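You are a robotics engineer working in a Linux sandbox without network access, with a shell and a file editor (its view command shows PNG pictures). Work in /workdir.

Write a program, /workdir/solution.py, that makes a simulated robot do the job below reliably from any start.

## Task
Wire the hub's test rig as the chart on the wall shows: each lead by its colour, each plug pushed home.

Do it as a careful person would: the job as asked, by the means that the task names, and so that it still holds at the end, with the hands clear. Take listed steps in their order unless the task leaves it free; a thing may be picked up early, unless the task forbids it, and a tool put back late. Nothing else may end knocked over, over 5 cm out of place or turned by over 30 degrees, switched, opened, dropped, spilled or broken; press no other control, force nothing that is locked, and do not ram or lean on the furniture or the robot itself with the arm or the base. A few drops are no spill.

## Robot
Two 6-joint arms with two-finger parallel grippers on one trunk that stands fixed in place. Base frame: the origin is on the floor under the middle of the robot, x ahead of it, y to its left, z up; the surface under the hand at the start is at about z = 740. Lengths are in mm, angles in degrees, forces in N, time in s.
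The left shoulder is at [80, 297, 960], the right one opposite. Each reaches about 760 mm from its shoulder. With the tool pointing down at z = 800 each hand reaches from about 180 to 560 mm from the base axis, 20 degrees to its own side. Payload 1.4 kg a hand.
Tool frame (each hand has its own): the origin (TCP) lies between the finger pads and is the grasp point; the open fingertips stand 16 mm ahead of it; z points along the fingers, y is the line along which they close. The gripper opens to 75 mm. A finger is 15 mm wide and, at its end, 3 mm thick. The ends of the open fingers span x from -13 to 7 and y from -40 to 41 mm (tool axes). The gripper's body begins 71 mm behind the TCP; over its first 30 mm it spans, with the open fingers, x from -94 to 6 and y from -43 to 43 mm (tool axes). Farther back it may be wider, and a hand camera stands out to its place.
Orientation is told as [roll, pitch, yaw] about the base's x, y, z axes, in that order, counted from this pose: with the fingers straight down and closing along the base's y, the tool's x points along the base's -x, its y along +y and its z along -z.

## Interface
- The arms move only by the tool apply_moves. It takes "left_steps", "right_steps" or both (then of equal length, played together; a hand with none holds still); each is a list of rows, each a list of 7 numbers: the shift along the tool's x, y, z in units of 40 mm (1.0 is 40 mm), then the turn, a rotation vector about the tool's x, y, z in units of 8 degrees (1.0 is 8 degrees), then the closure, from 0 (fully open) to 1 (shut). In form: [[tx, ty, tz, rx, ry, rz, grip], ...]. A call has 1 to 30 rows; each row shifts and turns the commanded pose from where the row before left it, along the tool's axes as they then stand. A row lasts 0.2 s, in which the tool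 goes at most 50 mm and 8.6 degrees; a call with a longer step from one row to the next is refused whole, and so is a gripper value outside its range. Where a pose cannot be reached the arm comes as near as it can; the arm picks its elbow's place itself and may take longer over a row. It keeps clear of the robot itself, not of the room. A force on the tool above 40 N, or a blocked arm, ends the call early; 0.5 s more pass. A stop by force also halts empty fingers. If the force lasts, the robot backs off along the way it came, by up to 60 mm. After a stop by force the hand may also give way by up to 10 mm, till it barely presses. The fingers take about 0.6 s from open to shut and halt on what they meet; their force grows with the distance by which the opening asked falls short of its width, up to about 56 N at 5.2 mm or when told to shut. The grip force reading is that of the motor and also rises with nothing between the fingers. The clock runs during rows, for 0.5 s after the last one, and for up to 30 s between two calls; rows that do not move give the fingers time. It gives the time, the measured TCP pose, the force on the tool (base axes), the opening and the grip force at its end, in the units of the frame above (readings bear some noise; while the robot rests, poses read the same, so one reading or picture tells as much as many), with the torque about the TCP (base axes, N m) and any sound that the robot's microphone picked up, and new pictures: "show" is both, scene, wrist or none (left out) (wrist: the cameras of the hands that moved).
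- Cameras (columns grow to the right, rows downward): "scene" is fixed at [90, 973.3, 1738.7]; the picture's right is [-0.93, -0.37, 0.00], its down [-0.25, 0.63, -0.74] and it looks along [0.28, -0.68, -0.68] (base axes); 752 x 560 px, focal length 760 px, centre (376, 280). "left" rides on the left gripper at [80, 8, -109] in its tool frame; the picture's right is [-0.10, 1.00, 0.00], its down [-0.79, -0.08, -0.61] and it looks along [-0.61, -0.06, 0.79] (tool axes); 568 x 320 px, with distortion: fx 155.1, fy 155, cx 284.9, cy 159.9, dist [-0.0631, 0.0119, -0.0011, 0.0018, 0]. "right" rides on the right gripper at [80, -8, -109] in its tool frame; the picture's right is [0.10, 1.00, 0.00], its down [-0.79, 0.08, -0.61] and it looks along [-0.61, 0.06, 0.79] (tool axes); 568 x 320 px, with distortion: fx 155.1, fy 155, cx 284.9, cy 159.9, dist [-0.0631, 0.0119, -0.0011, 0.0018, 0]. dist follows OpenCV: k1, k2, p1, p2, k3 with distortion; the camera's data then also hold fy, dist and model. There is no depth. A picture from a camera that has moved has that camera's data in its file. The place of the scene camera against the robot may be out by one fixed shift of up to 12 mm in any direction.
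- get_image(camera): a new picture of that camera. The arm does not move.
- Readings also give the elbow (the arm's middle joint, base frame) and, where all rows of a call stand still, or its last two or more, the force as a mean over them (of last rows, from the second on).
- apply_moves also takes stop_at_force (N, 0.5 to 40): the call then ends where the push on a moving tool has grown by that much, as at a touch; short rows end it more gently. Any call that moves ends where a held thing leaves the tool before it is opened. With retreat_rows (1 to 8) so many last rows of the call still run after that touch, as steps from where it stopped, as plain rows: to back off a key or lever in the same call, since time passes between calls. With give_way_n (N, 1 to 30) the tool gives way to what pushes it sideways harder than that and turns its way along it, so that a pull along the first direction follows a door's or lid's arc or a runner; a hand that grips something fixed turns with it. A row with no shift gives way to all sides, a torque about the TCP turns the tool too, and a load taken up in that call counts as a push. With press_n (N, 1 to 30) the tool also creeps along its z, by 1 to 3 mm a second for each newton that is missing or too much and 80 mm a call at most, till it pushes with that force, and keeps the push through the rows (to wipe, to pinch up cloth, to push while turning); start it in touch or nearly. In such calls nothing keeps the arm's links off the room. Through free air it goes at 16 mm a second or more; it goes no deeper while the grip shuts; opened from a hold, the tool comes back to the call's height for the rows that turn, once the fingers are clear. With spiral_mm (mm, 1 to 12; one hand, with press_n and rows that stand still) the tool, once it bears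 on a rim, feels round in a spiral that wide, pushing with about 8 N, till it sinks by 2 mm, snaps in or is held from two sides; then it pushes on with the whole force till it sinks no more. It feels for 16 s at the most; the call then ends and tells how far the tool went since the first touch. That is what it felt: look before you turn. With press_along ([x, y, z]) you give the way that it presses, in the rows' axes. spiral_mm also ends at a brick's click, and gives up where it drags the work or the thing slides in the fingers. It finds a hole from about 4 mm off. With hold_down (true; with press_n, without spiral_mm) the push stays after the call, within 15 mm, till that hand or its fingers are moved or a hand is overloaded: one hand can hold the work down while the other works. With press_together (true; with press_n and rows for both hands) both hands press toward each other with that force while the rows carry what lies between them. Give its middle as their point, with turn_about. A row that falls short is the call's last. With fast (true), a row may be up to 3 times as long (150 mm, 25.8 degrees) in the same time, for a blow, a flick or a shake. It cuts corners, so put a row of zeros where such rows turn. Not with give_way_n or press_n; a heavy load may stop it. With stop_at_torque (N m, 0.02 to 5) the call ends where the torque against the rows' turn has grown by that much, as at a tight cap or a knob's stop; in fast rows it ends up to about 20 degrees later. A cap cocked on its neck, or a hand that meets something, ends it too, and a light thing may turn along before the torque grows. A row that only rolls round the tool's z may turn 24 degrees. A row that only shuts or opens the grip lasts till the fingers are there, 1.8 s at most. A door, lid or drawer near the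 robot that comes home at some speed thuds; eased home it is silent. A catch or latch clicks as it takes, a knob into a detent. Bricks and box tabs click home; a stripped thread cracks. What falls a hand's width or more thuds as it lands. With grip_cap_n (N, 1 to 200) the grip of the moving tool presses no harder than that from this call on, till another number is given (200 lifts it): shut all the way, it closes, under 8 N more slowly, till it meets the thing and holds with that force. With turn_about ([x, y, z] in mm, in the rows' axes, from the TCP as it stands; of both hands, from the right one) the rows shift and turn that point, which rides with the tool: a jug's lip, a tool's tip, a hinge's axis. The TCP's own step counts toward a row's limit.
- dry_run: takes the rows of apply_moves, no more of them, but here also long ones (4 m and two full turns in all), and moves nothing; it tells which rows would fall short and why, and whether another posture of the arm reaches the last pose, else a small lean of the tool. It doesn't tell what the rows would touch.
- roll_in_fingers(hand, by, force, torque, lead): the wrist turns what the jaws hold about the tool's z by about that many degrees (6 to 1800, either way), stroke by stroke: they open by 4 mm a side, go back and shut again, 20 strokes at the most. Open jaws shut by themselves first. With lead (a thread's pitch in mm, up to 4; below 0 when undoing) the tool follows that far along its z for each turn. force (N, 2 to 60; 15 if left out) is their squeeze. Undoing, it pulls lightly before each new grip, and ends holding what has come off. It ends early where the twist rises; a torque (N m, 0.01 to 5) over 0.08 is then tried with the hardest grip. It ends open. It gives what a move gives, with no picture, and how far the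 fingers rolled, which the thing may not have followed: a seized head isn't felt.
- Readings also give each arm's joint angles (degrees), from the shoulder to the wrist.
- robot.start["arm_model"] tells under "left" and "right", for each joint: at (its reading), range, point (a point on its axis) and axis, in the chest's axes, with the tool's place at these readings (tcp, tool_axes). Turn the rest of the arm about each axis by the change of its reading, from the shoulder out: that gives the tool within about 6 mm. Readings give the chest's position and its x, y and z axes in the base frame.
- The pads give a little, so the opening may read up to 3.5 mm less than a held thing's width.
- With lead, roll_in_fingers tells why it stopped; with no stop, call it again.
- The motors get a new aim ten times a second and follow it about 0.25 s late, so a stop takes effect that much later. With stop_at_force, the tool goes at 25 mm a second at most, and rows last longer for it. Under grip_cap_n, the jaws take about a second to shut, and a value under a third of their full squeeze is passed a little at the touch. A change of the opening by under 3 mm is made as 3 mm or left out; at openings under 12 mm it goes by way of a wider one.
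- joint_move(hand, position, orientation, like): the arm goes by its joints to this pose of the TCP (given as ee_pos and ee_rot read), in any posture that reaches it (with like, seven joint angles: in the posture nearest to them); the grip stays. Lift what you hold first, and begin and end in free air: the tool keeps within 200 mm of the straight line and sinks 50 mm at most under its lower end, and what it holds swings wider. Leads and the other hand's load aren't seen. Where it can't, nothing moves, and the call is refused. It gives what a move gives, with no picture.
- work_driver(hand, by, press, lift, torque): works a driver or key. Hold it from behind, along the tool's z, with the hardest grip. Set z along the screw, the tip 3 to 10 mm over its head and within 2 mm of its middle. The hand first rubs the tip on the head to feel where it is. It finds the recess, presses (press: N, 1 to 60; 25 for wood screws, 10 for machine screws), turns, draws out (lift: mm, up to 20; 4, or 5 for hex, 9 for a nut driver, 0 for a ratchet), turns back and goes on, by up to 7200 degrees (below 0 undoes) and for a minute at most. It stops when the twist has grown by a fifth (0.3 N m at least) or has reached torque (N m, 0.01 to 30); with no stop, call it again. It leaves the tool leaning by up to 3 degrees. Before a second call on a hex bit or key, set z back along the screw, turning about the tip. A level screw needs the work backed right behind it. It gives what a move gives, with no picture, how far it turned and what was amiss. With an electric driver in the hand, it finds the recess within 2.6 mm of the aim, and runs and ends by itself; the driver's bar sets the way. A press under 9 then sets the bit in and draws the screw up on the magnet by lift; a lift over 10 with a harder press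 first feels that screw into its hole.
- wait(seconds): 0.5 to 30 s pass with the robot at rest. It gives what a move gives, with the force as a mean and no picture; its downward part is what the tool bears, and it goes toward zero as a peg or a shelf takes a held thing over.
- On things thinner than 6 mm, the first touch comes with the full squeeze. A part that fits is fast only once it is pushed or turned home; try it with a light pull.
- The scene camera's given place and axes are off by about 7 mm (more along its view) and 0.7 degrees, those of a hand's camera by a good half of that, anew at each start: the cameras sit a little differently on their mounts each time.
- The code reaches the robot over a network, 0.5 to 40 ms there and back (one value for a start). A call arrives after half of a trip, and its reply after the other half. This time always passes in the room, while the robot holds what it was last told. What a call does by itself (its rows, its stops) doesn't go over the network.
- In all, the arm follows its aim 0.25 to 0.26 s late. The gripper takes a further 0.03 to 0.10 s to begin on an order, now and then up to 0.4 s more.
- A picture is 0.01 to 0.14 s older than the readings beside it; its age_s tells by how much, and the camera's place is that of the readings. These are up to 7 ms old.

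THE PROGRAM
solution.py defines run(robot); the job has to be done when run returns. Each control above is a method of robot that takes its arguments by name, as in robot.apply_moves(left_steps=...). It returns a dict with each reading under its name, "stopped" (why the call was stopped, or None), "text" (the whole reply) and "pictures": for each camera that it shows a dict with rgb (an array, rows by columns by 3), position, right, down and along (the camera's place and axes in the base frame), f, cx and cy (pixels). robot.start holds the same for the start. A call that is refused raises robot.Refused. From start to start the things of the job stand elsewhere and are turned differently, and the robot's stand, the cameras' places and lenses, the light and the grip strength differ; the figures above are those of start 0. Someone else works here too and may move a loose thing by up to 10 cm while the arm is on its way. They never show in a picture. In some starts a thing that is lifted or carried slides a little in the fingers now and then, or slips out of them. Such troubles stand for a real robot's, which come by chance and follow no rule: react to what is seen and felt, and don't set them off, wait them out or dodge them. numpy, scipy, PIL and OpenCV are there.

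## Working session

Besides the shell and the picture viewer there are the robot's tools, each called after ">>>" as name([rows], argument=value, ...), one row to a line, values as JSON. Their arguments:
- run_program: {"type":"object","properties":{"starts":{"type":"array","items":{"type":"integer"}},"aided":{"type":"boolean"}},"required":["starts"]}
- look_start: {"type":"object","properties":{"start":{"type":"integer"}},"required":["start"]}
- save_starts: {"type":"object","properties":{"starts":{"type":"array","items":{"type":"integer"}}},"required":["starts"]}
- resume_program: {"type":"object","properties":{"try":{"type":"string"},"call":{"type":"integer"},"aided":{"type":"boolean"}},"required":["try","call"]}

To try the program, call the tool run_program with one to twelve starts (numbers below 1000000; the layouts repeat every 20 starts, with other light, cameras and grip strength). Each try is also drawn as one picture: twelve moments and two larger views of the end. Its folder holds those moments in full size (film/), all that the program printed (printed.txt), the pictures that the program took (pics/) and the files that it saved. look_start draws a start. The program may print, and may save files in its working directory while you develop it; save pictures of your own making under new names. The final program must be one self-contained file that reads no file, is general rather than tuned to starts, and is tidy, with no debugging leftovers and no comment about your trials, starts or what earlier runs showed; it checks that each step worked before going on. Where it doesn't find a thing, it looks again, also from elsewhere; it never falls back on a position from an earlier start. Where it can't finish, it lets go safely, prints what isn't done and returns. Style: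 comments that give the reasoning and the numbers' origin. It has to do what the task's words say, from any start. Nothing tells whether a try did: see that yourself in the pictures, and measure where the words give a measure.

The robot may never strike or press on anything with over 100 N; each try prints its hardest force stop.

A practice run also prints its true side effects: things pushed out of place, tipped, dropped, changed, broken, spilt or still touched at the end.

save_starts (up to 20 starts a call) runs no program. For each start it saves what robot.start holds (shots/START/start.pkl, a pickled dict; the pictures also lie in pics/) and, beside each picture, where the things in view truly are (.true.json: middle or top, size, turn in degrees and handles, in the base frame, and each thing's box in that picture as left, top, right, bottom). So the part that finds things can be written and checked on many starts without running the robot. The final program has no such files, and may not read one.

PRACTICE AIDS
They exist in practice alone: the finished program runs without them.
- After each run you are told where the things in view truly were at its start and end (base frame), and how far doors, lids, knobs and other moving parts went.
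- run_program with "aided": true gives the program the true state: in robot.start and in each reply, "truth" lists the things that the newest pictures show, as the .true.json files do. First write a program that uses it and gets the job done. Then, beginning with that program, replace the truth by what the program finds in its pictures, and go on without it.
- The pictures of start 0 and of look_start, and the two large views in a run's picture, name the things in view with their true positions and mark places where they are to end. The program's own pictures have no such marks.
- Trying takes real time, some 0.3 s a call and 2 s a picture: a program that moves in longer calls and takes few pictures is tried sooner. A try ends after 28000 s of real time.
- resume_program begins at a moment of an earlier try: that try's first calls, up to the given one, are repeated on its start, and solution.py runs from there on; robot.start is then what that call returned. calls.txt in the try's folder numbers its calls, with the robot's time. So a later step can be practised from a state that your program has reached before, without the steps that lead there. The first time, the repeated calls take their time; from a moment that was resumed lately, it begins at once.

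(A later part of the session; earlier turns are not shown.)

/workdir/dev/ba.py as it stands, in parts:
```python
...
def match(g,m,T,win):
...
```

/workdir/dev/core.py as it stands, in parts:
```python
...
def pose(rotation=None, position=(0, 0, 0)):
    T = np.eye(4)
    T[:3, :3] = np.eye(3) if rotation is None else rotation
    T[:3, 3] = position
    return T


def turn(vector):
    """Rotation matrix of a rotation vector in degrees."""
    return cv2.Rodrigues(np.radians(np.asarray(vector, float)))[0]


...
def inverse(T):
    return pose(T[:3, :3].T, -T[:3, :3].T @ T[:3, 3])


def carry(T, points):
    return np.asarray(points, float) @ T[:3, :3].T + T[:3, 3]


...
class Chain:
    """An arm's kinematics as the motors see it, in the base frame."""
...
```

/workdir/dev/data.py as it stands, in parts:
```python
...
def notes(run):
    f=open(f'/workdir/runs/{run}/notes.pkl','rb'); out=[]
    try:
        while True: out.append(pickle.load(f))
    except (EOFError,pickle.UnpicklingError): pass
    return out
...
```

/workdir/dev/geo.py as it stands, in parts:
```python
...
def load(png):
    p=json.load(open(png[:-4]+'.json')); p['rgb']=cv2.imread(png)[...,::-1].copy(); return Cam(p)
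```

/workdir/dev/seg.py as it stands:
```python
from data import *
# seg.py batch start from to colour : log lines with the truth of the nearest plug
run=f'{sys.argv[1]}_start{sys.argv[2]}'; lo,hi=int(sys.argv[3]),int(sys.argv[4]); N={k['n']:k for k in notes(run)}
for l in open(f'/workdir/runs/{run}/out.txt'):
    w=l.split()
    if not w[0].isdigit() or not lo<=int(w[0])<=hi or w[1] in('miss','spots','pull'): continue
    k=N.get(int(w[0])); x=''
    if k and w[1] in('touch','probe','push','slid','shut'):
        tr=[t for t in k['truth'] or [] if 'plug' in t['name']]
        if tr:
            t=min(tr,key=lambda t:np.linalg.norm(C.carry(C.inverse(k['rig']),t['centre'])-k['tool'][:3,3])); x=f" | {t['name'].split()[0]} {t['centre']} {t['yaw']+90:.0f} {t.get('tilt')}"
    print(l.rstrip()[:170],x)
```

View /workdir/start0/pics/000_scene.png

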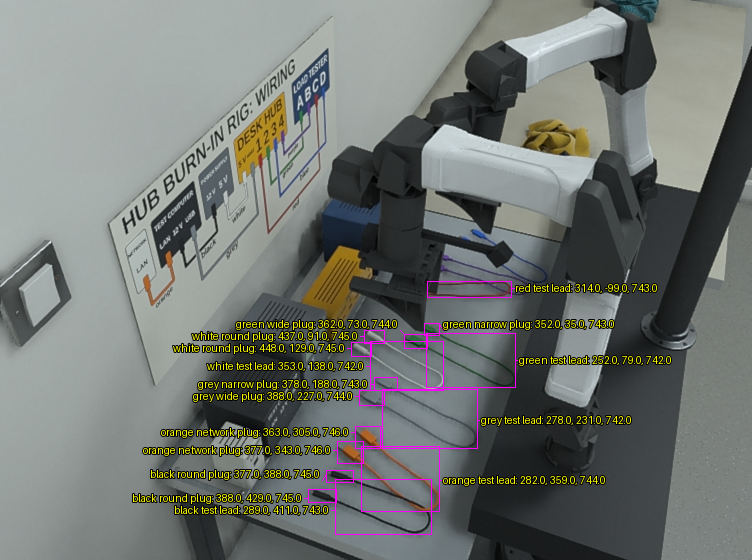

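```bash
cd /workdir/dev; cat > stand.py <<'E'
from data import *
import re
R=[]
for b in sys.argv[1].split(','):
  for d in sorted(glob.glob(f'/workdir/runs/{b}_start*')):
    run=d.split('/')[-1]; N={k['n']:k for k in notes(run)}; L=open(d+'/out.txt').read().split('\n')
    for i,l in enumerate(L):
        m=re.match(r'(\d+) down \[(.*?)\] \[(.*?)\] \[(.*?)\]',l)
        if m and 'down' not in L[i+1]:
            k=N[int(m[1])]; T=k['rig']@k['tool']; cam=(k['rig']@k['T'])[:3,3]; lean=np.degrees(np.arccos(-T[2,2]))
            if cam[0]<228: R.append((cam[0],f"{run} {m[1]} {k['side'][0]} cam {cam.round()} tcp {T[:3,3].round()} lean {lean:.0f} off [{m[3]}] F [{m[4]}] q {k['q'].round()}"+(' HALT' if 'halt' in L[i+1] else '')))
for _,s in sorted(R): print(s)
E
python3 stand.py 021,022,030; python3 -c "
import pickle; s=pickle.load(open('/workdir/shots/0/start.pkl','rb')); print(s['arm_model']['left']['range'])"
```

```text
030_start77 1129 r cam [ 189. -357.  783.] tcp [ 328. -357.  753.] lean 40 off [-2.27 -8.01 -0.67] F [-7.4 -0.9 16.9] q [-15.  17. 163. -38.  83.  -8.]
030_start77 1152 r cam [ 191. -359.  831.] tcp [ 327. -331.  801.] lean 42 off [ 1.42  0.96 45.46] F [-0.1  0.1 -0.4] q [ -3.  -2. 165. -22.  91. -18.]
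030_start77 1149 r cam [ 191. -359.  848.] tcp [ 327. -331.  819.] lean 42 off [ 1.72  0.93 63.51] F [-0.2 -0.4  0.4] q [ -3.  -9. 163. -15.  91. -18.] HALT
030_start47 1214 r cam [ 192. -232.  789.] tcp [ 325. -254.  752.] lean 40 off [-2.73  2.42 -0.11] F [-3.   0.3 12.1] q [ 17.  17. 161. -33. 106.  26.] HALT
022_start36 268 l cam [192.  76. 822.] tcp [318.  58. 759.] lean 25 off [-0.19 -0.31 -0.96] F [-0.4  0.1  5. ] q [ 46.  28. 126.   2. 108.  38.]
030_start48 314 r cam [ 196. -217.  791.] tcp [ 330. -214.  756.] lean 39 off [-1.22 -0.57 -0.07] F [-2.8  0.1  7.4] q [ 24.  17. 159. -34. 105.  23.]
021_start16 43 l cam [196.  78. 826.] tcp [316.  60. 760.] lean 24 off [-1.09  0.16 -1.07] F [-0.3  1.1  3.8] q [ 47.  28. 126.   3. 108.  38.]
022_start31 1065 r cam [ 196. -176.  872.] tcp [ 241. -127.  757.] lean 6 off [-1.68 -0.08  0.1 ] F [-0.6 -1.2  5.4] q [ 43.  31. 122.  28.  89.   2.]
030_start47 1226 r cam [ 197. -191.  824.] tcp [ 305. -245.  754.] lean 24 off [ 0.6  -0.37 -0.26] F [-1.6 -0.6  7.1] q [ 17.  15. 149.   0. 105.  46.]
022_start30 561 l cam [197. 369. 862.] tcp [241. 317. 755.] lean 6 off [-0.88 -0.33  0.09] F [-1.3 -0.9  7.8] q [  5.  20. 144.  20.  92. -36.]
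022_start31 209 r cam [ 198. -190.  872.] tcp [ 237. -136.  757.] lean 6 off [-0.49  0.32 -0.67] F [ 0.3 -0.1  7. ] q [ 44.  30. 124.  27.  90.  -3.]
030_start51 383 l cam [198. 181. 789.] tcp [327. 180. 756.] lean 39 off [-1.14  0.75  0.68] F [-3.7  1.5  8.7] q [ 32.  18. 155. -30. 111.  23.]
030_start55 294 l cam [198. 352. 790.] tcp [304. 280. 755.] lean 40 off [-1.76 -0.09  0.21] F [-5.7  3.2 13.1] q [ -6.  13. 165. -33.  69. -28.]
022_start28 538 l cam [198. 105. 826.] tcp [272. 200. 755.] lean 24 off [-0.2   0.83 -0.32] F [-0.5  1.2  7.6] q [ 32.  17. 143.  18. 115.  87.]
030_start59 131 r cam [ 199. -177.  825.] tcp [ 307. -133.  759.] lean 24 off [-0.72 -0.28  3.45] F [-1.4  0.3  2.8] q [ 36.  19. 141.  -1.  97.  18.]
022_start36 512 l cam [199. 163. 824.] tcp [324. 156. 759.] lean 24 off [-1.11  1.07  0.18] F [-1.5  1.3  5.1] q [ 31.  20. 140.  -5. 104.  28.]
022_start33 550 l cam [199.  58. 855.] tcp [269. 126. 755.] lean 10 off [-0.32  1.21  1.05] F [ 0.1  0.5 11.6] q [ 37.  23. 133.  25. 102.  83.]
021_start17 230 l cam [200. 233. 852.] tcp [299. 222. 754.] lean 9 off [-1.15  1.17 -0.34] F [0.5 0.4 7.3] q [ 17.  21. 138.  12.  92.  20.]
030_start51 637 l cam [200. 164. 850.] tcp [291. 144. 755.] lean 9 off [-0.84  1.04 -0.68] F [0.3 1.5 4.3] q [ 32.  24. 131.  13.  94.  19.]
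030_start47 806 r cam [ 200. -212.  824.] tcp [ 316. -249.  754.] lean 24 off [-1.24 -0.2  -0.28] F [-1.6 -0.1  9.2] q [ 14.  16. 148.  -4. 101.  36.]
022_start28 195 r cam [200. -96. 882.] tcp [ 265. -120.  755.] lean 6 off [-0.2  -1.25 -0.88] F [-0.1 -0.5  5.7] q [ 31.  30. 126.  26.  84.  59.]
030_start47 1239 r cam [ 200. -206.  823.] tcp [ 310. -258.  753.] lean 24 off [-0.77  0.16 -0.61] F [-1.2 -0.1  7.8] q [ 13.  15. 149.  -2. 104.  41.]
030_start44 661 l cam [201. 236. 827.] tcp [317. 187. 756.] lean 24 off [0.71 2.39 1.53] F [-5.4  2.6 17.9] q [ 24.  17. 147.  -6.  92.   7.]
030_start55 617 l cam [201. 423. 822.] tcp [298. 365. 754.] lean 24 off [-1.28 -1.31 -0.68] F [-2.8 -0.1 11. ] q [-20.  14. 150.  -2.  74. -42.]
030_start51 161 r cam [ 201. -152.  793.] tcp [ 337. -127.  755.] lean 39 off [-0.99  2.28  0.05] F [-3.6 -1.4  8.4] q [ 37.  22. 147. -29. 106.  24.]
022_start33 723 l cam [202. 145. 854.] tcp [296. 164. 753.] lean 9 off [-2.9   1.77 -0.19] F [-0.6  0.5  4.3] q [ 28.  24. 132.  18.  99.  41.]
022_start38 158 r cam [202. -20. 858.] tcp [296. -48. 757.] lean 9 off [-0.37  0.28 -0.13] F [0.2 0.5 1.7] q [ 45.  34. 114.  29.  99.  68.]
030_start51 72 r cam [ 202. -174.  828.] tcp [ 321. -208.  756.] lean 24 off [-1.47 -0.52 -0.12] F [-1.4  0.   6.6] q [ 23.  18. 143.  -5. 105.  38.]
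030_start48 286 r cam [ 202. -174.  875.] tcp [ 273. -169.  756.] lean 6 off [-0.69 -1.08  0.22] F [0.6 0.  5.8] q [ 25.  30. 125.  28.  86.  29.]
030_start46 415 l cam [202. 328. 829.] tcp [323. 318. 754.] lean 24 off [0.31 0.25 0.  ] F [-1.  -0.6  5.2] q [ -5.  15. 150. -10.  87.  -3.]
022_start31 1140 r cam [ 202. -156.  850.] tcp [236. -68. 757.] lean 9 off [-0.81 -0.35 -1.05] F [-0.3 -0.4  6.4] q [ 53.  26. 127.  13.  87. -10.]
022_start30 613 l cam [202. 367. 863.] tcp [268. 351. 755.] lean 6 off [-0.71 -0.84  0.86] F [ 0.8 -1.1  9.6] q [ -9.  26. 132.  26.  90. -16.]
030_start59 678 l cam [202. 134. 846.] tcp [294. 122. 754.] lean 8 off [-0.48  0.67 -0.73] F [-1.8  0.7  3.6] q [ 35.  26. 127.  16.  96.  32.]
022_start30 513 l cam [202. 455. 861.] tcp [252. 408. 755.] lean 5 off [0.72 0.33 0.13] F [-1.6 -0.9  9.9] q [-17.  23. 138.  21.  93. -52.]
021_start11 235 l cam [203. 151. 871.] tcp [270. 151. 757.] lean 6 off [-1.74  1.68  0.97] F [-0.2 -0.9  6.1] q [ 28.  31. 123.  28.  88.  29.]
022_start31 1080 r cam [ 203. -145.  871.] tcp [244. -93. 756.] lean 6 off [-0.83  1.14 -0.2 ] F [-0.5 -1.8  5.5] q [ 47.  35. 114.  32.  89.   3.]
022_start31 1095 r cam [ 203. -134.  871.] tcp [246. -83. 756.] lean 6 off [-0.61 -0.54 -0.37] F [ 0.5 -0.4  5.4] q [ 48.  36. 112.  33.  89.   6.]
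022_start30 198 r cam [ 203. -184.  785.] tcp [ 332. -185.  754.] lean 39 off [-3.94 -0.28 -0.07] F [-3.  -1.3  8.6] q [ 30.  19. 154. -29. 109.  27.]
030_start51 1014 r cam [ 204. -191.  880.] tcp [ 254. -242.  756.] lean 6 off [-0.09 -1.31  0.14] F [-0.3  0.3  6.3] q [  4.  21. 140.  19.  86.  50.]
021_start16 202 l cam [204. 165. 826.] tcp [323. 158. 758.] lean 24 off [-1.51  1.62  0.06] F [-1.3  0.2  4.1] q [ 32.  20. 140.  -5. 104.  28.]
030_start77 887 l cam [204. 231. 849.] tcp [302. 219. 754.] lean 10 off [ 2.17 -0.68 -0.5 ] F [ 1.1 -0.3  3.9] q [ 17.  21. 137.  12.  92.  20.]
030_start55 108 r cam [204.  41. 788.] tcp [324. -17. 753.] lean 39 off [-0.3   1.75 -0.46] F [-0.1  2.   3. ] q [ 58.  40. 106.  27. 129.  84.]
022_start31 834 l cam [204. 324. 873.] tcp [268. 308. 756.] lean 6 off [-2.01 -1.11  0.35] F [-0.1  0.3  6.2] q [ -1.  26. 133.  25.  91. -12.]
030_start55 181 r cam [ 204. -218.  822.] tcp [ 309. -160.  754.] lean 24 off [ 0.8  -1.74 -0.42] F [-2.5 -1.7  6.4] q [ 29.  18. 145. -11.  91.   3.]
022_start23 609 l cam [204. 211. 853.] tcp [294. 239. 755.] lean 9 off [-0.47 -0.65 -0.25] F [ 0.7 -0.5  2.2] q [ 13.  19. 140.  14.  95.  37.]
030_start48 271 r cam [ 205. -262.  825.] tcp [ 314. -209.  756.] lean 24 off [-0.49 -1.69 -0.13] F [-1.8 -0.3  8.5] q [ 19.  15. 149. -11.  88.  -0.]
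021_start0 237 l cam [205. 416. 816.] tcp [315. 458. 751.] lean 24 off [-0.39 -0.32 -0.32] F [-1.9 -3.   7.7] q [-32.  21. 141.  -6.  87. -12.]
030_start51 989 r cam [ 205. -271.  882.] tcp [ 276. -264.  758.] lean 7 off [-1.06 -0.99  2.22] F [-2.2 -0.3 10.7] q [  8.  27. 130.  25.  89.   5.]
030_start51 1029 r cam [ 205. -205.  880.] tcp [ 259. -253.  757.] lean 6 off [-1.32 -1.87  0.38] F [-0.4 -0.5  6.2] q [  2.  22. 139.  19.  86.  45.]
030_start44 337 r cam [ 205. -153.  860.] tcp [ 302. -140.  759.] lean 10 off [-0.37 -1.03 -1.23] F [ 0.5 -0.6  6.5] q [ 32.  26. 129.  14.  94.  34.]
030_start48 476 l cam [206. 253. 792.] tcp [332. 211. 759.] lean 41 off [-1.3  -0.04 -1.13] F [-2.8  0.5  8.1] q [ 27.  18. 159. -37. 107.  -1.]
030_start45 489 l cam [206. 278. 785.] tcp [333. 311. 755.] lean 39 off [-1.44 -0.89  0.29] F [-4.6 -0.9  9.6] q [  3.  16. 161. -36. 103.  19.]
022_start28 351 l cam [206. 267. 792.] tcp [331. 216. 755.] lean 39 off [-2.03  0.68  0.19] F [-3.2  0.9 12.1] q [ 17.  17. 160. -38.  89.  -1.]
022_start30 130 r cam [206. -35. 784.] tcp [334. -35. 754.] lean 39 off [-2.37  1.24 -0.31] F [-0.7  0.2  4.6] q [ 53.  32. 126.  -5. 120.  48.]
022_start31 1125 r cam [ 206. -109.  871.] tcp [249. -59. 756.] lean 6 off [-2.    0.25 -0.41] F [-1.6 -1.6  3.7] q [ 50.  40. 106.  36.  89.   8.]
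022_start31 1110 r cam [ 206. -120.  872.] tcp [250. -70. 757.] lean 6 off [ 0.84 -0.06  0.39] F [-2.2 -2.4  4.8] q [ 49.  38. 109.  34.  89.   8.]
021_start11 205 l cam [206. 229. 870.] tcp [274. 235. 756.] lean 6 off [-0.6   0.9   0.98] F [-2.1  1.8  6.7] q [ 11.  27. 130.  25.  89.  18.]
022_start30 187 r cam [ 206. -186.  785.] tcp [ 335. -187.  754.] lean 39 off [-0.65 -3.67 -0.05] F [-3.2 -1.6 11.2] q [ 30.  19. 154. -29. 108.  27.] HALT
030_start54 543 l cam [206. 303. 825.] tcp [328. 296. 754.] lean 24 off [-0.89 -1.01 -0.13] F [0.5 0.5 2.4] q [  1.  16. 149.  -9.  90.   6.]
022_start30 462 l cam [206. 113. 784.] tcp [326.  81. 756.] lean 39 off [-1.83  0.97  0.01] F [-2.4  3.2  9.2] q [ 46.  25. 142. -22. 110.  29.]
030_start51 999 r cam [ 206. -111.  856.] tcp [ 238. -210.  757.] lean 10 off [-0.63 -4.04 -1.23] F [-0.7 -1.2 10.2] q [ 23.  12. 150.  16.  99.  96.]
030_start51 138 r cam [ 206. -378.  828.] tcp [ 287. -283.  757.] lean 24 off [ 1.26 -0.96 -0.31] F [-3.   0.8 12.1] q [ -2.  11. 153.  -4.  71. -46.]
030_start51 578 l cam [207. 261. 872.] tcp [268. 284. 757.] lean 6 off [-1.17  0.83  1.81] F [0.2 1.1 9.7] q [ -2.  24. 134.  24.  89.  18.]
022_start23 456 l cam [207. 116. 827.] tcp [322. 123. 755.] lean 24 off [-3.66 -2.03 -0.08] F [-0.3 -0.6  1.9] q [ 38.  24. 133.   6. 106.  45.]
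022_start23 697 l cam [207.  35. 825.] tcp [312.  83. 754.] lean 24 off [-0.98  0.84 -0.26] F [0.5 0.6 4.1] q [ 46.  30. 122.  22. 112.  75.]
022_start31 323 l cam [ 207. -133.  853.] tcp [ 302. -151.  759.] lean 10 off [0.49 0.04 0.67] F [-0.1  1.2  1.1] q [60. 68. 46. 56. 98. 49.]
022_start31 1016 r cam [ 207. -352.  824.] tcp [ 321. -351.  756.] lean 23 off [-3.92  2.1  -0.61] F [-2.5  0.3  7.9] q [-12.  15. 149. -11.  86.  -8.]
022_start28 572 l cam [207. 226. 876.] tcp [276. 229. 754.] lean 6 off [1.04 0.95 0.54] F [-0.3 -0.2  4.8] q [ 13.  28. 130.  27.  89.  22.]
022_start20 162 r cam [209.  58. 783.] tcp [347.  33. 752.] lean 39 off [0.38 0.25 0.12] F [-1.5 -2.   5.6] q [ 57.  44. 101.  21. 123.  68.]
030_start51 1042 r cam [ 209. -251.  858.] tcp [ 305. -279.  756.] lean 9 off [ 0.82 -2.02 -0.59] F [-0.8 -0.8  8.3] q [  4.  20. 138.   9.  93.  21.]
030_start55 578 l cam [209. 481. 849.] tcp [280. 422. 755.] lean 9 off [ 0.26 -0.9  -0.31] F [0.  0.  3.9] q [-26.  20. 138.  16.  84. -58.]
030_start48 465 l cam [210. 269. 787.] tcp [332. 216. 756.] lean 40 off [-1.    0.14  0.18] F [-4.6  0.5 11.6] q [ 16.  18. 160. -39.  88.  -3.] HALT
022_start31 68 r cam [ 210. -180.  823.] tcp [ 321. -208.  757.] lean 24 off [-1.42 -0.02 -1.42] F [-1.1 -0.6  5.4] q [ 23.  18. 143.  -4. 105.  39.]
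030_start48 373 r cam [ 210. -228.  854.] tcp [ 298. -183.  756.] lean 9 off [-0.92 -0.15 -0.77] F [-0.5  0.1  4.7] q [ 26.  22. 135.  12.  90.   6.]
030_start55 640 l cam [210. 311. 870.] tcp [273. 319. 754.] lean 6 off [-0.27 -1.08  0.4 ] F [-1.  -0.9  7. ] q [ -6.  26. 132.  26.  92.   8.]
022_start31 307 r cam [ 210. -151.  851.] tcp [ 302. -152.  755.] lean 8 off [ 1.57 -0.21 -1.7 ] F [-0.7 -0.2  4.1] q [ 30.  25. 129.  14.  94.  34.]
022_start31 177 r cam [ 210. -223.  872.] tcp [ 274. -208.  756.] lean 6 off [-0.52 -2.03 -0.37] F [-0.3 -1.2  4.3] q [ 21.  29. 127.  26.  89.  13.]
021_start8 43 l cam [210. 256. 792.] tcp [331. 216. 759.] lean 41 off [-1.37  1.12 -1.67] F [-3.3  0.6  9.9] q [ 27.  18. 160. -37. 106.  -2.]
021_start18 175 l cam [210. 355. 823.] tcp [326. 375. 755.] lean 24 off [-0.73 -0.17  0.36] F [-2.   0.3  8.5] q [-16.  17. 147.  -9.  90.  -4.]
021_start16 251 l cam [210. 106. 826.] tcp [329. 118. 759.] lean 24 off [-0.07  1.43 -0.03] F [-0.3 -0.7  5.4] q [ 38.  25. 131.   3. 109.  44.]
022_start28 107 r cam [ 211. -243.  796.] tcp [ 304. -139.  756.] lean 40 off [-1.21 -0.34 -0.44] F [-3.1 -1.7  9.1] q [ 29.  18. 158. -37.  79. -10.]
022_start30 314 l cam [211. 270. 840.] tcp [305. 278. 754.] lean 9 off [-1.82  0.99 -1.17] F [0.5 0.2 7.3] q [  4.  20. 139.  10.  92.  15.]
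030_start44 687 l cam [211. 222. 855.] tcp [307. 184. 754.] lean 9 off [-1.18  0.61 -0.71] F [-0.5 -0.7  5.6] q [ 24.  24. 133.  16.  91.  10.]
030_start51 1055 r cam [ 212. -273.  792.] tcp [ 334. -337.  755.] lean 39 off [-0.38 -1.55 -0.4 ] F [-5.7  2.1 12.2] q [ -1.  16. 159. -36. 107.  23.]
021_start19 309 l cam [212. 183. 830.] tcp [332. 201. 755.] lean 24 off [ 2.4  -1.81  0.61] F [ 0.7 -1.6  7. ] q [ 23.  19. 143.  -6. 104.  27.]
022_start31 611 l cam [212. 185. 824.] tcp [328. 181. 756.] lean 24 off [-2.73  1.06 -1.  ] F [-3.   2.5  9.3] q [ 27.  20. 141.  -5. 102.  22.]
030_start51 174 r cam [ 212. -132.  793.] tcp [ 348. -108.  755.] lean 39 off [-0.64  0.79  0.13] F [-3.3 -1.1  9.6] q [ 39.  25. 142. -26. 108.  26.]
022_start33 580 l cam [212. 226. 791.] tcp [341. 187. 753.] lean 39 off [-3.86 -0.88  0.35] F [-6.   2.1 12.7] q [ 24.  20. 156. -33.  98.   7.]
030_start44 850 l cam [213.  85. 854.] tcp [316.  92. 754.] lean 9 off [ 0.99  1.09 -0.71] F [-0.6 -0.6  5.5] q [ 37.  32. 118.  24.  97.  48.]
022_start28 85 r cam [ 213. -247.  796.] tcp [ 326. -166.  756.] lean 40 off [-1.85 -1.33 -0.78] F [-2.1 -1.4  8. ] q [ 25.  19. 157. -37.  84.  -4.]
022_start21 485 l cam [213. 331. 844.] tcp [300. 294. 752.] lean 9 off [-0.39  0.88 -0.71] F [-1.   0.7  5.2] q [  3.  19. 141.  12.  88. -20.]
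021_start11 43 l cam [214. 185. 820.] tcp [330. 182. 757.] lean 24 off [-0.66  1.93  0.36] F [-2.3  0.7  5.9] q [ 27.  20. 141.  -5. 102.  22.]
022_start38 509 l cam [214. 344. 828.] tcp [328. 372. 755.] lean 24 off [-0.18 -1.35 -0.38] F [-2.6  1.4  5.8] q [-15.  17. 147.  -8.  91.  -1.]
022_start27 463 l cam [214.  88. 820.] tcp [337.  75. 752.] lean 23 off [-0.39 -0.98 -0.1 ] F [-0.2  0.8  5.4] q [ 42.  29. 124.   6. 104.  39.]
021_start7 223 l cam [214. 150. 872.] tcp [278. 173. 754.] lean 6 off [ 0.42 -0.67  1.  ] F [ 0.4 -0.3  6.6] q [ 20.  28. 128.  26.  85.  48.]
021_start16 219 l cam [215. 207. 826.] tcp [241.  90. 760.] lean 24 off [-3.09  1.5   0.07] F [-1.   2.   2.8] q [ 46.  16. 146.  -8.  80. -26.]
030_start77 1100 r cam [ 215. -322.  820.] tcp [ 335. -284.  754.] lean 25 off [-0.19 -8.02  0.92] F [-8.1 -1.7 21. ] q [  2.  17. 148.  -6.  85.  -9.]
030_start48 227 r cam [ 215. -147.  874.] tcp [ 285. -160.  754.] lean 6 off [-2.71 -1.81 -0.45] F [-1.2 -0.5  4.5] q [ 24.  31. 123.  29.  86.  41.]
030_start47 793 r cam [ 215. -184.  824.] tcp [ 325. -235.  753.] lean 24 off [-0.21 -0.23 -0.4 ] F [-1.2  0.5  7.1] q [ 18.  18. 144.   1. 105.  45.]
021_start9 297 l cam [215. 205. 854.] tcp [300. 161. 756.] lean 10 off [ 0.45  0.71 -0.62] F [0.3 0.7 4.9] q [ 31.  24. 132.  14.  93.   7.]
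030_start44 411 l cam [216. 167. 789.] tcp [345. 221. 754.] lean 40 off [0.21 1.88 0.01] F [-5.3  1.2 11.4] q [ 27.  21. 148. -14. 121.  48.]
022_start28 225 r cam [ 216. -280.  796.] tcp [ 350. -316.  755.] lean 39 off [ 0.21  0.62 -0.49] F [-2.2  1.   7.9] q [  1.  18. 158. -35. 102.  18.]
030_start48 188 r cam [216. -41. 875.] tcp [278. -76. 755.] lean 6 off [-1.83 -1.56  0.17] F [-0.1 -1.1  5.9] q [ 35.  33. 118.  29.  84.  72.]
022_start31 947 r cam [ 217. -257.  872.] tcp [ 266. -213.  756.] lean 6 off [-1.55 -1.43 -0.21] F [-0.6 -0.5  5.1] q [ 25.  27. 129.  25.  90.  -9.]
022_start28 474 l cam [217.   5. 791.] tcp [350.  22. 753.] lean 39 off [ 0.34 -0.96  0.42] F [ 0.  -1.   4.7] q [ 53.  36. 116.   7. 125.  58.]
022_start23 152 r cam [ 218. -226.  795.] tcp [ 358. -226.  757.] lean 39 off [-1.19  1.59 -0.08] F [-2.3 -1.1  7.1] q [ 19.  20. 152. -32. 104.  17.]
030_start59 551 l cam [218.  96. 820.] tcp [322. 141. 754.] lean 24 off [-1.71 -0.76 -0.62] F [-0.1  0.3  5.5] q [ 36.  24. 131.  11. 113.  60.]
022_start28 600 l cam [218. 258. 793.] tcp [350. 232. 754.] lean 39 off [-0.89  0.51  0.69] F [-4.6 -0.3 10.9] q [ 15.  19. 157. -35.  96.   6.]
030_start55 653 l cam [218. 317. 850.] tcp [309. 325. 755.] lean 9 off [-1.   -0.16  0.17] F [-0.9  1.1  5.6] q [ -6.  21. 138.  10.  93.   5.]
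030_start51 607 l cam [219. 231. 790.] tcp [327. 162. 755.] lean 39 off [-1.43  2.38  0.34] F [-4.3  2.9 10.6] q [ 26.  18. 156. -37.  88.  -7.]
030_start48 301 r cam [ 219. -188.  875.] tcp [ 288. -172.  756.] lean 6 off [-1.28 -2.37  0.24] F [-3.4 -1.6  4.7] q [ 25.  32. 121.  31.  88.  20.]
030_start51 658 l cam [219. 151. 794.] tcp [345. 126. 758.] lean 38 off [-3.66  0.93 -1.3 ] F [0.  0.8 2.1] q [ 37.  22. 146. -26. 107.  18.]
030_start48 111 r cam [ 220. -245.  790.] tcp [ 306. -141.  756.] lean 40 off [-0.63 -2.37  0.42] F [-2.5 -2.7 10.9] q [ 28.  18. 157. -35.  77. -12.]
021_start9 314 l cam [220. 126. 854.] tcp [312. 101. 756.] lean 10 off [ 0.91  0.76 -0.82] F [-0.3  0.1  5.9] q [ 38.  30. 121.  20.  96.  27.]
022_start31 440 r cam [ 220. -324.  794.] tcp [ 346. -303.  758.] lean 41 off [-2.73  1.   -1.71] F [-2.5  0.1  7.1] q [  8.  18. 161. -44. 100. -12.]
022_start20 402 r cam [ 221. -187.  782.] tcp [ 351. -238.  751.] lean 39 off [-1.72 -0.49  0.4 ] F [-3.5 -0.6 10.2] q [ 21.  21. 150. -19. 114.  40.]
022_start31 1003 r cam [ 221. -377.  791.] tcp [ 334. -316.  755.] lean 39 off [-0.62 -0.22 -0.32] F [-3.  -2.9  9.6] q [-12.  16. 157. -30.  67. -30.]
030_start48 89 r cam [ 222. -247.  789.] tcp [ 329. -165.  756.] lean 40 off [ 0.25 -0.8   0.07] F [-2.5 -1.8  9.5] q [ 24.  19. 156. -36.  83.  -5.]
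021_start6 172 l cam [222. 338. 822.] tcp [335. 320. 754.] lean 24 off [ 1.75  4.37 -0.2 ] F [-3.4  1.  10.2] q [ -5.  17. 148.  -9.  86.  -6.]
030_start48 257 r cam [ 222. -278.  790.] tcp [ 337. -205.  759.] lean 42 off [-2.42 -1.49  0.17] F [-4.7 -1.3  7.4] q [  6.  20. 155. -31.  65.  -3.]
030_start51 562 l cam [222. 278. 822.] tcp [336. 266. 755.] lean 24 off [-0.58  1.77 -0.2 ] F [-1.1  1.7  7.8] q [  7.  17. 147. -10.  92.  -1.]
021_start0 263 l cam [223. 255. 781.] tcp [354. 256. 750.] lean 39 off [ 0.63 -1.66  0.61] F [-1.1 -0.2  7.7] q [ 12.  20. 156. -35.  99.   8.]
022_start31 339 r cam [ 223. -102.  793.] tcp [351. -99. 757.] lean 39 off [-0.77 -0.1  -2.5 ] F [-0.8 -0.3  4.8] q [ 40.  25. 141. -24. 110.  41.]
021_start2 259 l cam [224. 126. 787.] tcp [350. 182. 752.] lean 39 off [-1.82 -0.63  0.56] F [-1.5 -0.5  6. ] q [ 33.  24. 143.  -8. 121.  49.]
022_start31 990 r cam [ 224. -379.  791.] tcp [ 348. -347.  755.] lean 39 off [-2.21 -0.23 -0.1 ] F [-2.7 -0.6  8.2] q [-15.  18. 156. -34.  73. -21.]
022_start20 310 r cam [ 224. -140.  782.] tcp [ 362. -117.  751.] lean 39 off [-2.37 -1.13  0.51] F [-2.3 -1.3  7. ] q [ 36.  26. 141. -21. 105.  26.]
022_start31 368 r cam [ 224. -351.  794.] tcp [ 331. -281.  758.] lean 43 off [-2.1   0.99 -1.07] F [-0.8 -0.2  6.4] q [  8.  19. 168. -55.  87. -34.]
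030_start51 85 r cam [ 224. -137.  793.] tcp [ 358. -172.  756.] lean 39 off [-1.26  0.56  0.22] F [-4.1 -2.1  8.9] q [ 33.  23. 142. -19. 117.  42.]
022_start29 639 l cam [225.  58. 869.] tcp [293.  60. 754.] lean 6 off [-1.48  1.88  0.42] F [-0.1  0.5  4.2] q [ 38.  40. 106.  38.  87.  51.]
022_start30 393 l cam [225. 118. 814.] tcp [335.  94. 755.] lean 24 off [-0.27  1.38 -0.51] F [-1.4  0.3  5.4] q [ 39.  27. 128.   2. 101.  29.]
030_start77 533 r cam [ 225. -280.  788.] tcp [ 363. -296.  755.] lean 39 off [-2.5   0.53 -2.31] F [-0.2  0.6  3. ] q [  4.  19. 155. -30. 100.  12.]
021_start11 261 l cam [225. 241. 789.] tcp [335. 175. 756.] lean 38 off [-2.54  1.4   0.41] F [-4.2  2.2 11.9] q [ 23.  19. 155. -36.  88.  -7.]
030_start55 246 r cam [ 226. -264.  788.] tcp [ 358. -285.  752.] lean 39 off [ 2.56  0.14 -0.24] F [-4.1 -0.1 12.8] q [  7.  19. 155. -36. 102.  14.]
022_start30 406 l cam [227. 164. 783.] tcp [351. 155. 755.] lean 39 off [-0.53 -0.21  0.01] F [-3.3  1.6 10.3] q [ 33.  23. 147. -26. 109.  27.]
022_start31 960 r cam [ 227. -371.  790.] tcp [ 354. -351.  755.] lean 39 off [-1.5   0.34 -0.28] F [-2.2 -0.5  7.7] q [-15.  19. 155. -36.  77. -15.]
021_start9 257 l cam [228. 266. 827.] tcp [301. 174. 757.] lean 25 off [ 0.63  1.99 -0.01] F [-0.8  1.6  9.4] q [ 26.  16. 148.  -7.  82. -19.]
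[[-148.0, 173.0], [-88.0, 118.0], [0.0, 0.0], [2.0, 175.0], [-88.0, 88.0], [2.0, 178.0], [-118.0, 118.0]]
```

```bash
cd /workdir/dev; sed -n '/^285 /,/^300 /p' ../runs/030_start44/out.txt | grep -v spots | cut -c1-420 | head -12; python3 - <<'E'
from data import *
s=pickle.load(open('/workdir/shots/4/start.pkl','rb')); ch=C.Chain(s,'right')
for k in notes('030_start44'):
    if 284<=k['n']<=292:
        q=k['q']; T=np.eye(4); P=[]
        for axis,point,angle in zip(ch.axes,ch.points,q-ch.zero):
            P.append(C.carry(T,point)); R=C.turn(axis*angle); T=T@C.pose(R,point-R@point)
        inv=C.inverse(k['rig'])
        print(k['n'],k['tag'],q.round(),'joints(rig)',C.carry(inv,P)[2:].round().tolist(),'tool',k['tool'][:3,3].round(),k['tool'][:3,2].round(2))
print(C.carry(C.inverse(ch.tool),ch.points).round())
E
```

```text
285 SIGHT tester D (([ -90.31 -628.16  -85.04] 11.70 27)) truth ()
285 free [1.85 0.19 4.91] -0.46 -45.00 3.35
285 GRASP right (-13.20 40.00 False) 0.05 askew
286 halt right (the right forearm leant on something, up to 19 N stopped in row 15 (right hand): the arm was blocked (forearm on something outside); the commanded pose is now the measured one)
290 down [-1.73  0.25  1.23] [ 7.3   2.33 25.37] [ 0.1 -0.2  6. ]
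292 down [-1.73  0.25  1.23] [ 7.41  2.53 25.18] [-0.3 -1.5  6.9]
292 shut False 15.40 None
306 SIGHT tester D (([ -90.55 -627.06  -84.03] 11.63 27)) truth ()
306 free [ 2.38 -0.57  5.37] -0.69 -46.05 3.98
306 GRASP right (-13.20 40.00 False) 1.40 
310 down [-0.56  0.16  0.19] [1.73 1.89 7.61] [0.3 0.9 6.4]
312 down [-0.65  0.06  0.15] [1.81 1.63 7.46] [-1.3  0.9  8.9]
285 hover [ -3.  27. 110.  15.  89.   3.] joints(rig) [[-330.0, -639.0, 404.0], [-118.0, -650.0, 267.0], [-49.0, -654.0, 220.0], [-67.0, -652.0, 170.0]] tool [ -58. -656.   30.] [ 0.42 -0.01 -0.91]
288 above [ 14.  58.  69.  78. 127. 100.] joints(rig) [[-232.0, -569.0, 309.0], [-6.0, -510.0, 213.0], [0.0, -509.0, 130.0], [-40.0, -542.0, 120.0]] tool [ -88. -604.    5.] [-0.19 -0.68 -0.71]
290 down [ 14.  59.  68.  75. 127. 101.] joints(rig) [[-230.0, -569.0, 306.0], [-5.0, -509.0, 209.0], [4.0, -507.0, 125.0], [-36.0, -540.0, 114.0]] tool [ -80. -602.   -3.] [-0.17 -0.68 -0.72]
292 down [ 14.  59.  68.  75. 127. 101.] joints(rig) [[-230.0, -568.0, 305.0], [-5.0, -509.0, 209.0], [4.0, -507.0, 125.0], [-36.0, -540.0, 114.0]] tool [ -79. -601.   -3.] [-0.17 -0.68 -0.72]
[[ 209.  157.   75.]
 [ 192.  147.   34.]
 [ 170.  132. -229.]
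 [ -44.   -0. -240.]
 [ -78.  -21. -166.]
 [ -44.   -0. -131.]]
```

```bash
cd /workdir/dev; python3 - <<'E'
from data import *
import re
s=pickle.load(open('/workdir/shots/4/start.pkl','rb')); CH={k:C.Chain(s,k) for k in('left','right')}
R=[]
for d in sorted(glob.glob('/workdir/runs/0[23]*_start*')):
  run=d.split('/')[-1]
  if not os.path.exists(d+'/notes.pkl'): continue
  for k in notes(run):
    if k['tag'] not in('down','lay'): continue
    ch=CH[k['side']]; q=k['q']+k['state'][:6]; T=np.eye(4); P=[];A=[]
    for axis,point,angle in zip(ch.axes,ch.points,q-ch.zero):
        P.append(C.carry(T,point)); A.append(T[:3,:3]@axis); R_=C.turn(axis*angle); T=T@C.pose(R_,point-R_@point)
    p=C.carry(C.inverse(k['rig']),P)[4]
    top=max([f[3] for f in C.FRONTS if f[0]-30<-p[1]<f[1]+30]+[-47])
    dist=np.hypot(min(p[0],0),p[2]-top)
    if dist<62: R.append((dist,run,k['n'],k['tag'],p.round(),A[4].round(2),k['q'].round()[3:],k['tool'][:3,3].round()))
for r in sorted(R,key=lambda r:r[0])[:16]: print(round(r[0]),*r[1:])
print(len(R))
E
grep -l "leant" ../runs/0[123]*/out.txt | xargs grep -o "^[0-9]* halt.*leant on.\{0,30\}" | cut -c1-150
```

```text
39 022_start31 410 down [ -16. -597.  114.] [-0.99  0.04  0.11] [ 32.  46. -63.] [ -84. -507.  -27.]
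46 030_start44 292 down [  -1. -511.  125.] [-0.88 -0.22  0.43] [ 75. 127. 101.] [ -79. -601.   -3.]
46 030_start44 290 down [  -1. -512.  125.] [-0.88 -0.22  0.43] [ 75. 127. 101.] [ -80. -602.   -3.]
59 030_start77 397 down [ -39. -541.  124.] [-0.98 -0.1   0.15] [ 52. 129. 109.] [ -77. -618.  -27.]
4
../runs/018_start2/out.txt:35 halt right (right hand out of reach, approached as far as the arm can: row 4 (row 4: the arm would meet the other arm; s
../runs/018_start2/out.txt:141 halt right (right hand out of reach, approached as far as the arm can: row 1 (row 1: the arm would meet the other arm; 
../runs/018_start2/out.txt:392 halt right (right hand out of reach, approached as far as the arm can: row 2 (row 2: the arm would meet the other arm; 
../runs/018_start2/out.txt:471 halt right (right hand out of reach, approached as far as the arm can: row 5 (row 5: the arm would meet the other arm; 
../runs/018_start2/out.txt:607 halt right (right hand out of reach, approached as far as the arm can: row 1 (row 1: the arm would meet the other arm; 
../runs/018_start2/out.txt:619 halt right (right hand out of reach, approached as far as the arm can: row 4 (row 4: the arm would meet the other arm; 
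../runs/018_start2/out.txt:658 halt right (right hand out of reach, approached as far as the arm can: row 5 (row 5: the arm would meet the other arm; 
../runs/018_start2/out.txt:688 halt right (right hand out of reach, approached as far as the arm can: row 6 (row 6: the arm would meet the other arm; 
../runs/030_start44/out.txt:286 halt right (the right forearm leant on something, up to 19 N stopped
```

```bash
cd /workdir/dev; python3 - <<'E'
from data import *
s=pickle.load(open('/workdir/shots/4/start.pkl','rb')); CH={k:C.Chain(s,k) for k in('left','right')}
R=[]
for d in sorted(glob.glob('/workdir/runs/0[23]*_start*')):
  run=d.split('/')[-1]
  if not os.path.exists(d+'/notes.pkl'): continue
  for k in notes(run):
    if k['tag'] not in('down','lay','push','standoff','hover','inspect'): continue
    ch=CH[k['side']]; q=k['q']+k['state'][:6]; T=np.eye(4); P=[];A=[]
    for axis,point,angle in zip(ch.axes,ch.points,q-ch.zero):
        P.append(C.carry(T,point)); A.append(T[:3,:3]@axis); R_=C.turn(axis*angle); T=T@C.pose(R_,point-R_@point)
    p=C.carry(C.inverse(k['rig']),P[4]-75*A[4])
    if p[0]>-25: R.append((p[2],run,k['n'],k['tag'],k['side'],p.round(),k['tool'][:3,3].round()))
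for r in sorted(R,key=lambda r:r[0])[:12]: print(*r[1:])
print(len(R))
E
```

```text
022_start31 951 lay right [   5. -444.   61.] [-112. -625.  -19.]
022_start20 257 down right [  -2. -425.   78.] [-126. -561.  -22.]
030_start44 292 down right [  65. -494.   93.] [ -79. -601.   -3.]
030_start44 290 down right [  65. -495.   94.] [ -80. -602.   -3.]
022_start31 416 lay right [  -4. -729.   96.] [ -84. -548.  -21.]
022_start31 410 down right [  59. -599.  108.] [ -84. -507.  -27.]
030_start77 397 down right [  35. -533.  114.] [ -77. -618.  -27.]
030_start44 312 down right [   8. -499.  117.] [ -91. -602.  -24.]
030_start44 310 down right [   8. -499.  118.] [ -91. -602.  -24.]
030_start51 989 down right [ -20. -526.  121.] [-192. -549.  -30.]
030_start42 467 down right [  23. -192.  121.] [ -63. -285.  -29.]
030_start51 987 down right [ -21. -527.  122.] [-192. -549.  -30.]
2395
```

```bash
cd /workdir/dev; python3 seg.py 030 77 235 250 | cut -c1-200 | grep -v "spots\|miss"; echo; python3 seg.py 030 44 170 192 | cut -c1-200 | grep -v "spots\|miss"; echo;  python3 seg.py 030 51 603 622 | cut -c1-200 | grep -v "spots\|miss"; cat full.py
```

```text
235 SIGHT tester B (([-124.14 -578.69  -54.49] 12.58 17)) truth () 
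235 free [1.15 0.56 3.13] -0.98 2.09 6.86 
235 GRASP right (-13.20 40.00 False) 1.28 
239 down [ 0.04  0.02 -0.19] [-2.65  0.12 -0.49] [ 0.  -0.1  4.3] 
241 shut True 11.10 0.79  | green [526.0, -246.0, 788.0] 0 90
241 TRY tester_B narrow 0 
245 short 0.79 0.53 
245 slid [-0.52 -0.01 -0.43 -0.03 -0.41  1.15] -0.40  | green [526.0, -246.0, 788.0] 0 90
250 touch [-6.34 -0.2  -2.87] rot [-0.13  1.4  -0.22] F [-3.9  0.   1.5] 11.10  | green [526.0, -246.0, 788.0] 0 90
250 FAILED tester B 6 11.10 

170 SIGHT hub 4 (([-128.96 -583.08   -4.7 ] 13.70 5) ([-143.13 -615.63  -12.91] 12.48 5)) truth () 
170 free [0.31 0.11 0.08] -0.69 1.98 0.33 
170 GRASP right (-13.20 40.00 False) 1.45 
174 down [-0.02  0.2  -0.11] [-2.38  0.27 -0.33] [-1.6 -0.2  6. ] 
176 shut True 14.70 0.15  | green [526.0, -196.0, 788.0] 0 91
176 TRY hub_4 wide 0 
180 short -0.18 -0.17 
180 slid [ 0.31 -0.24  3.02 -0.01 -0.42  1.14] 3.08  | green [526.0, -196.0, 788.0] 0 91
186 touch [-7.26 -3.36 -4.48] rot [-0.65  2.23 -0.13] F [-5.4 -1.9  2.2] 14.70  | green [526.0, -196.0, 788.0] 0 91
186 FAILED hub 4 5 14.70 
187 withdraw 6 [-1.77 -0.18 -0.26] 14.70 
187 ASIDE [ -65. -464.    0.] False True 

603 SIGHT computer 12 V (([-125.96 -134.08  -30.31] 7.11 15)) truth ((round (376.00 141.00 745.00) 169.00 90) (round (356.00 158.00 745.00) 152.00 90)) 
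603 free [-0.11 -0.08 -1.54] -0.99 0.01 -5.02 
603 GRASP left (-13.20 40.00 False) 0.21 
607 down [-0.07  0.37 -0.29] [-1.43  2.38  0.34] [-4.3  2.9 10.6] 
609 shut True 8.40 0.36  | black [358.0, 159.0, 745.0] 150 90
609 TRY computer_12_V round 0 
613 short -1.42 -0.55 
615 short 0.23 -0.43 
615 slid [ 0.03 -0.05  1.66 -0.    1.81  0.31] 1.41  | black [463.0, 195.0, 782.0] 178 87
619 touch [-6.44  1.67 -4.57] rot [-0.18  1.13 -0.13] F [-4.9  1.   2.9] 8.20  | black [468.0, 193.0, 783.0] 179 89
619 FAILED computer 12 V 15 8.20 
620 withdraw 6 [-1.13  0.5   0.43] 8.20 
620 ASIDE [-80. -96.   0.] False True 
from data import *
# full.py batch scale cols start:n[:tag] ... : whole hand pictures, upright
sc=float(sys.argv[2]); ims=[]
for a in sys.argv[4:]:
    s,n,*t=a.split(':'); run=f'{sys.argv[1]}_start{s}'
    if '-' in n: V=views(run,t[0].split(',') if t else None,*map(int,n.split('-')))
    else: V=views(run,t[0].split(',') if t else None,int(n),int(n)+30)[:1]
    ims+=[label(cv2.resize(np.clip(v.rgb*150/np.percentile(v.grey,80),0,255)[::-1,::-1][70:,70:-70],None,fx=sc,fy=sc,interpolation=cv2.INTER_CUBIC),f'{s}:{v.n} {v.tag}') for v in V]
save('a',grid(ims,int(sys.argv[3])))
```

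```bash
cd /workdir/dev; python3 full.py 030 1.1 3 77:235:hover 77:243:far 77:250:touch 44:168:hover 44:178:far 44:186:touch 51:602:hover 51:611:far 51:619:touch; grep -h -B7 "^250 touch" ../runs/030_start77/out.txt | cut -c1-90;  grep -h -B8 "^186 touch" ../runs/030_start44/out.txt | cut -c1-90;  grep -h -B5 "^619 touch" ../runs/030_start51/out.txt | cut -c1-90
```

```text
245 short 0.79 0.53
245 slid [-0.52 -0.01 -0.43 -0.03 -0.41  1.15] -0.40
245 miss [-1.56 -0.25]
246 miss [-0.5  -0.55]
247 miss [-0.5  -0.55]
248 miss [-0.25 -0.59]
248 pull [-0.07  0.33  0.  ]
250 touch [-6.34 -0.2  -2.87] rot [-0.13  1.4  -0.22] F [-3.9  0.   1.5] 11.10 
180 short -0.18 -0.17
180 slid [ 0.31 -0.24  3.02 -0.01 -0.42  1.14] 3.08
180 miss [-1.64 -0.32]
181 miss [ 1.27 -0.17]
182 miss [0.68 0.56]
183 miss [-0.66  0.13]
184 miss [0.62 0.36]
184 pull [0. 0. 0.]
186 touch [-7.26 -3.36 -4.48] rot [-0.65  2.23 -0.13] F [-5.4 -1.9  2.2] 14.70 
615 slid [ 0.03 -0.05  1.66 -0.    1.81  0.31] 1.41
615 miss [-0.76 -0.02]
616 miss [-0.1  -0.51]
617 miss [ 0.29 -0.08]
617 pull [-0.66  0.    0.  ]
619 touch [-6.44  1.67 -4.57] rot [-0.18  1.13 -0.13] F [-4.9  1.   2.9] 8.20 
```

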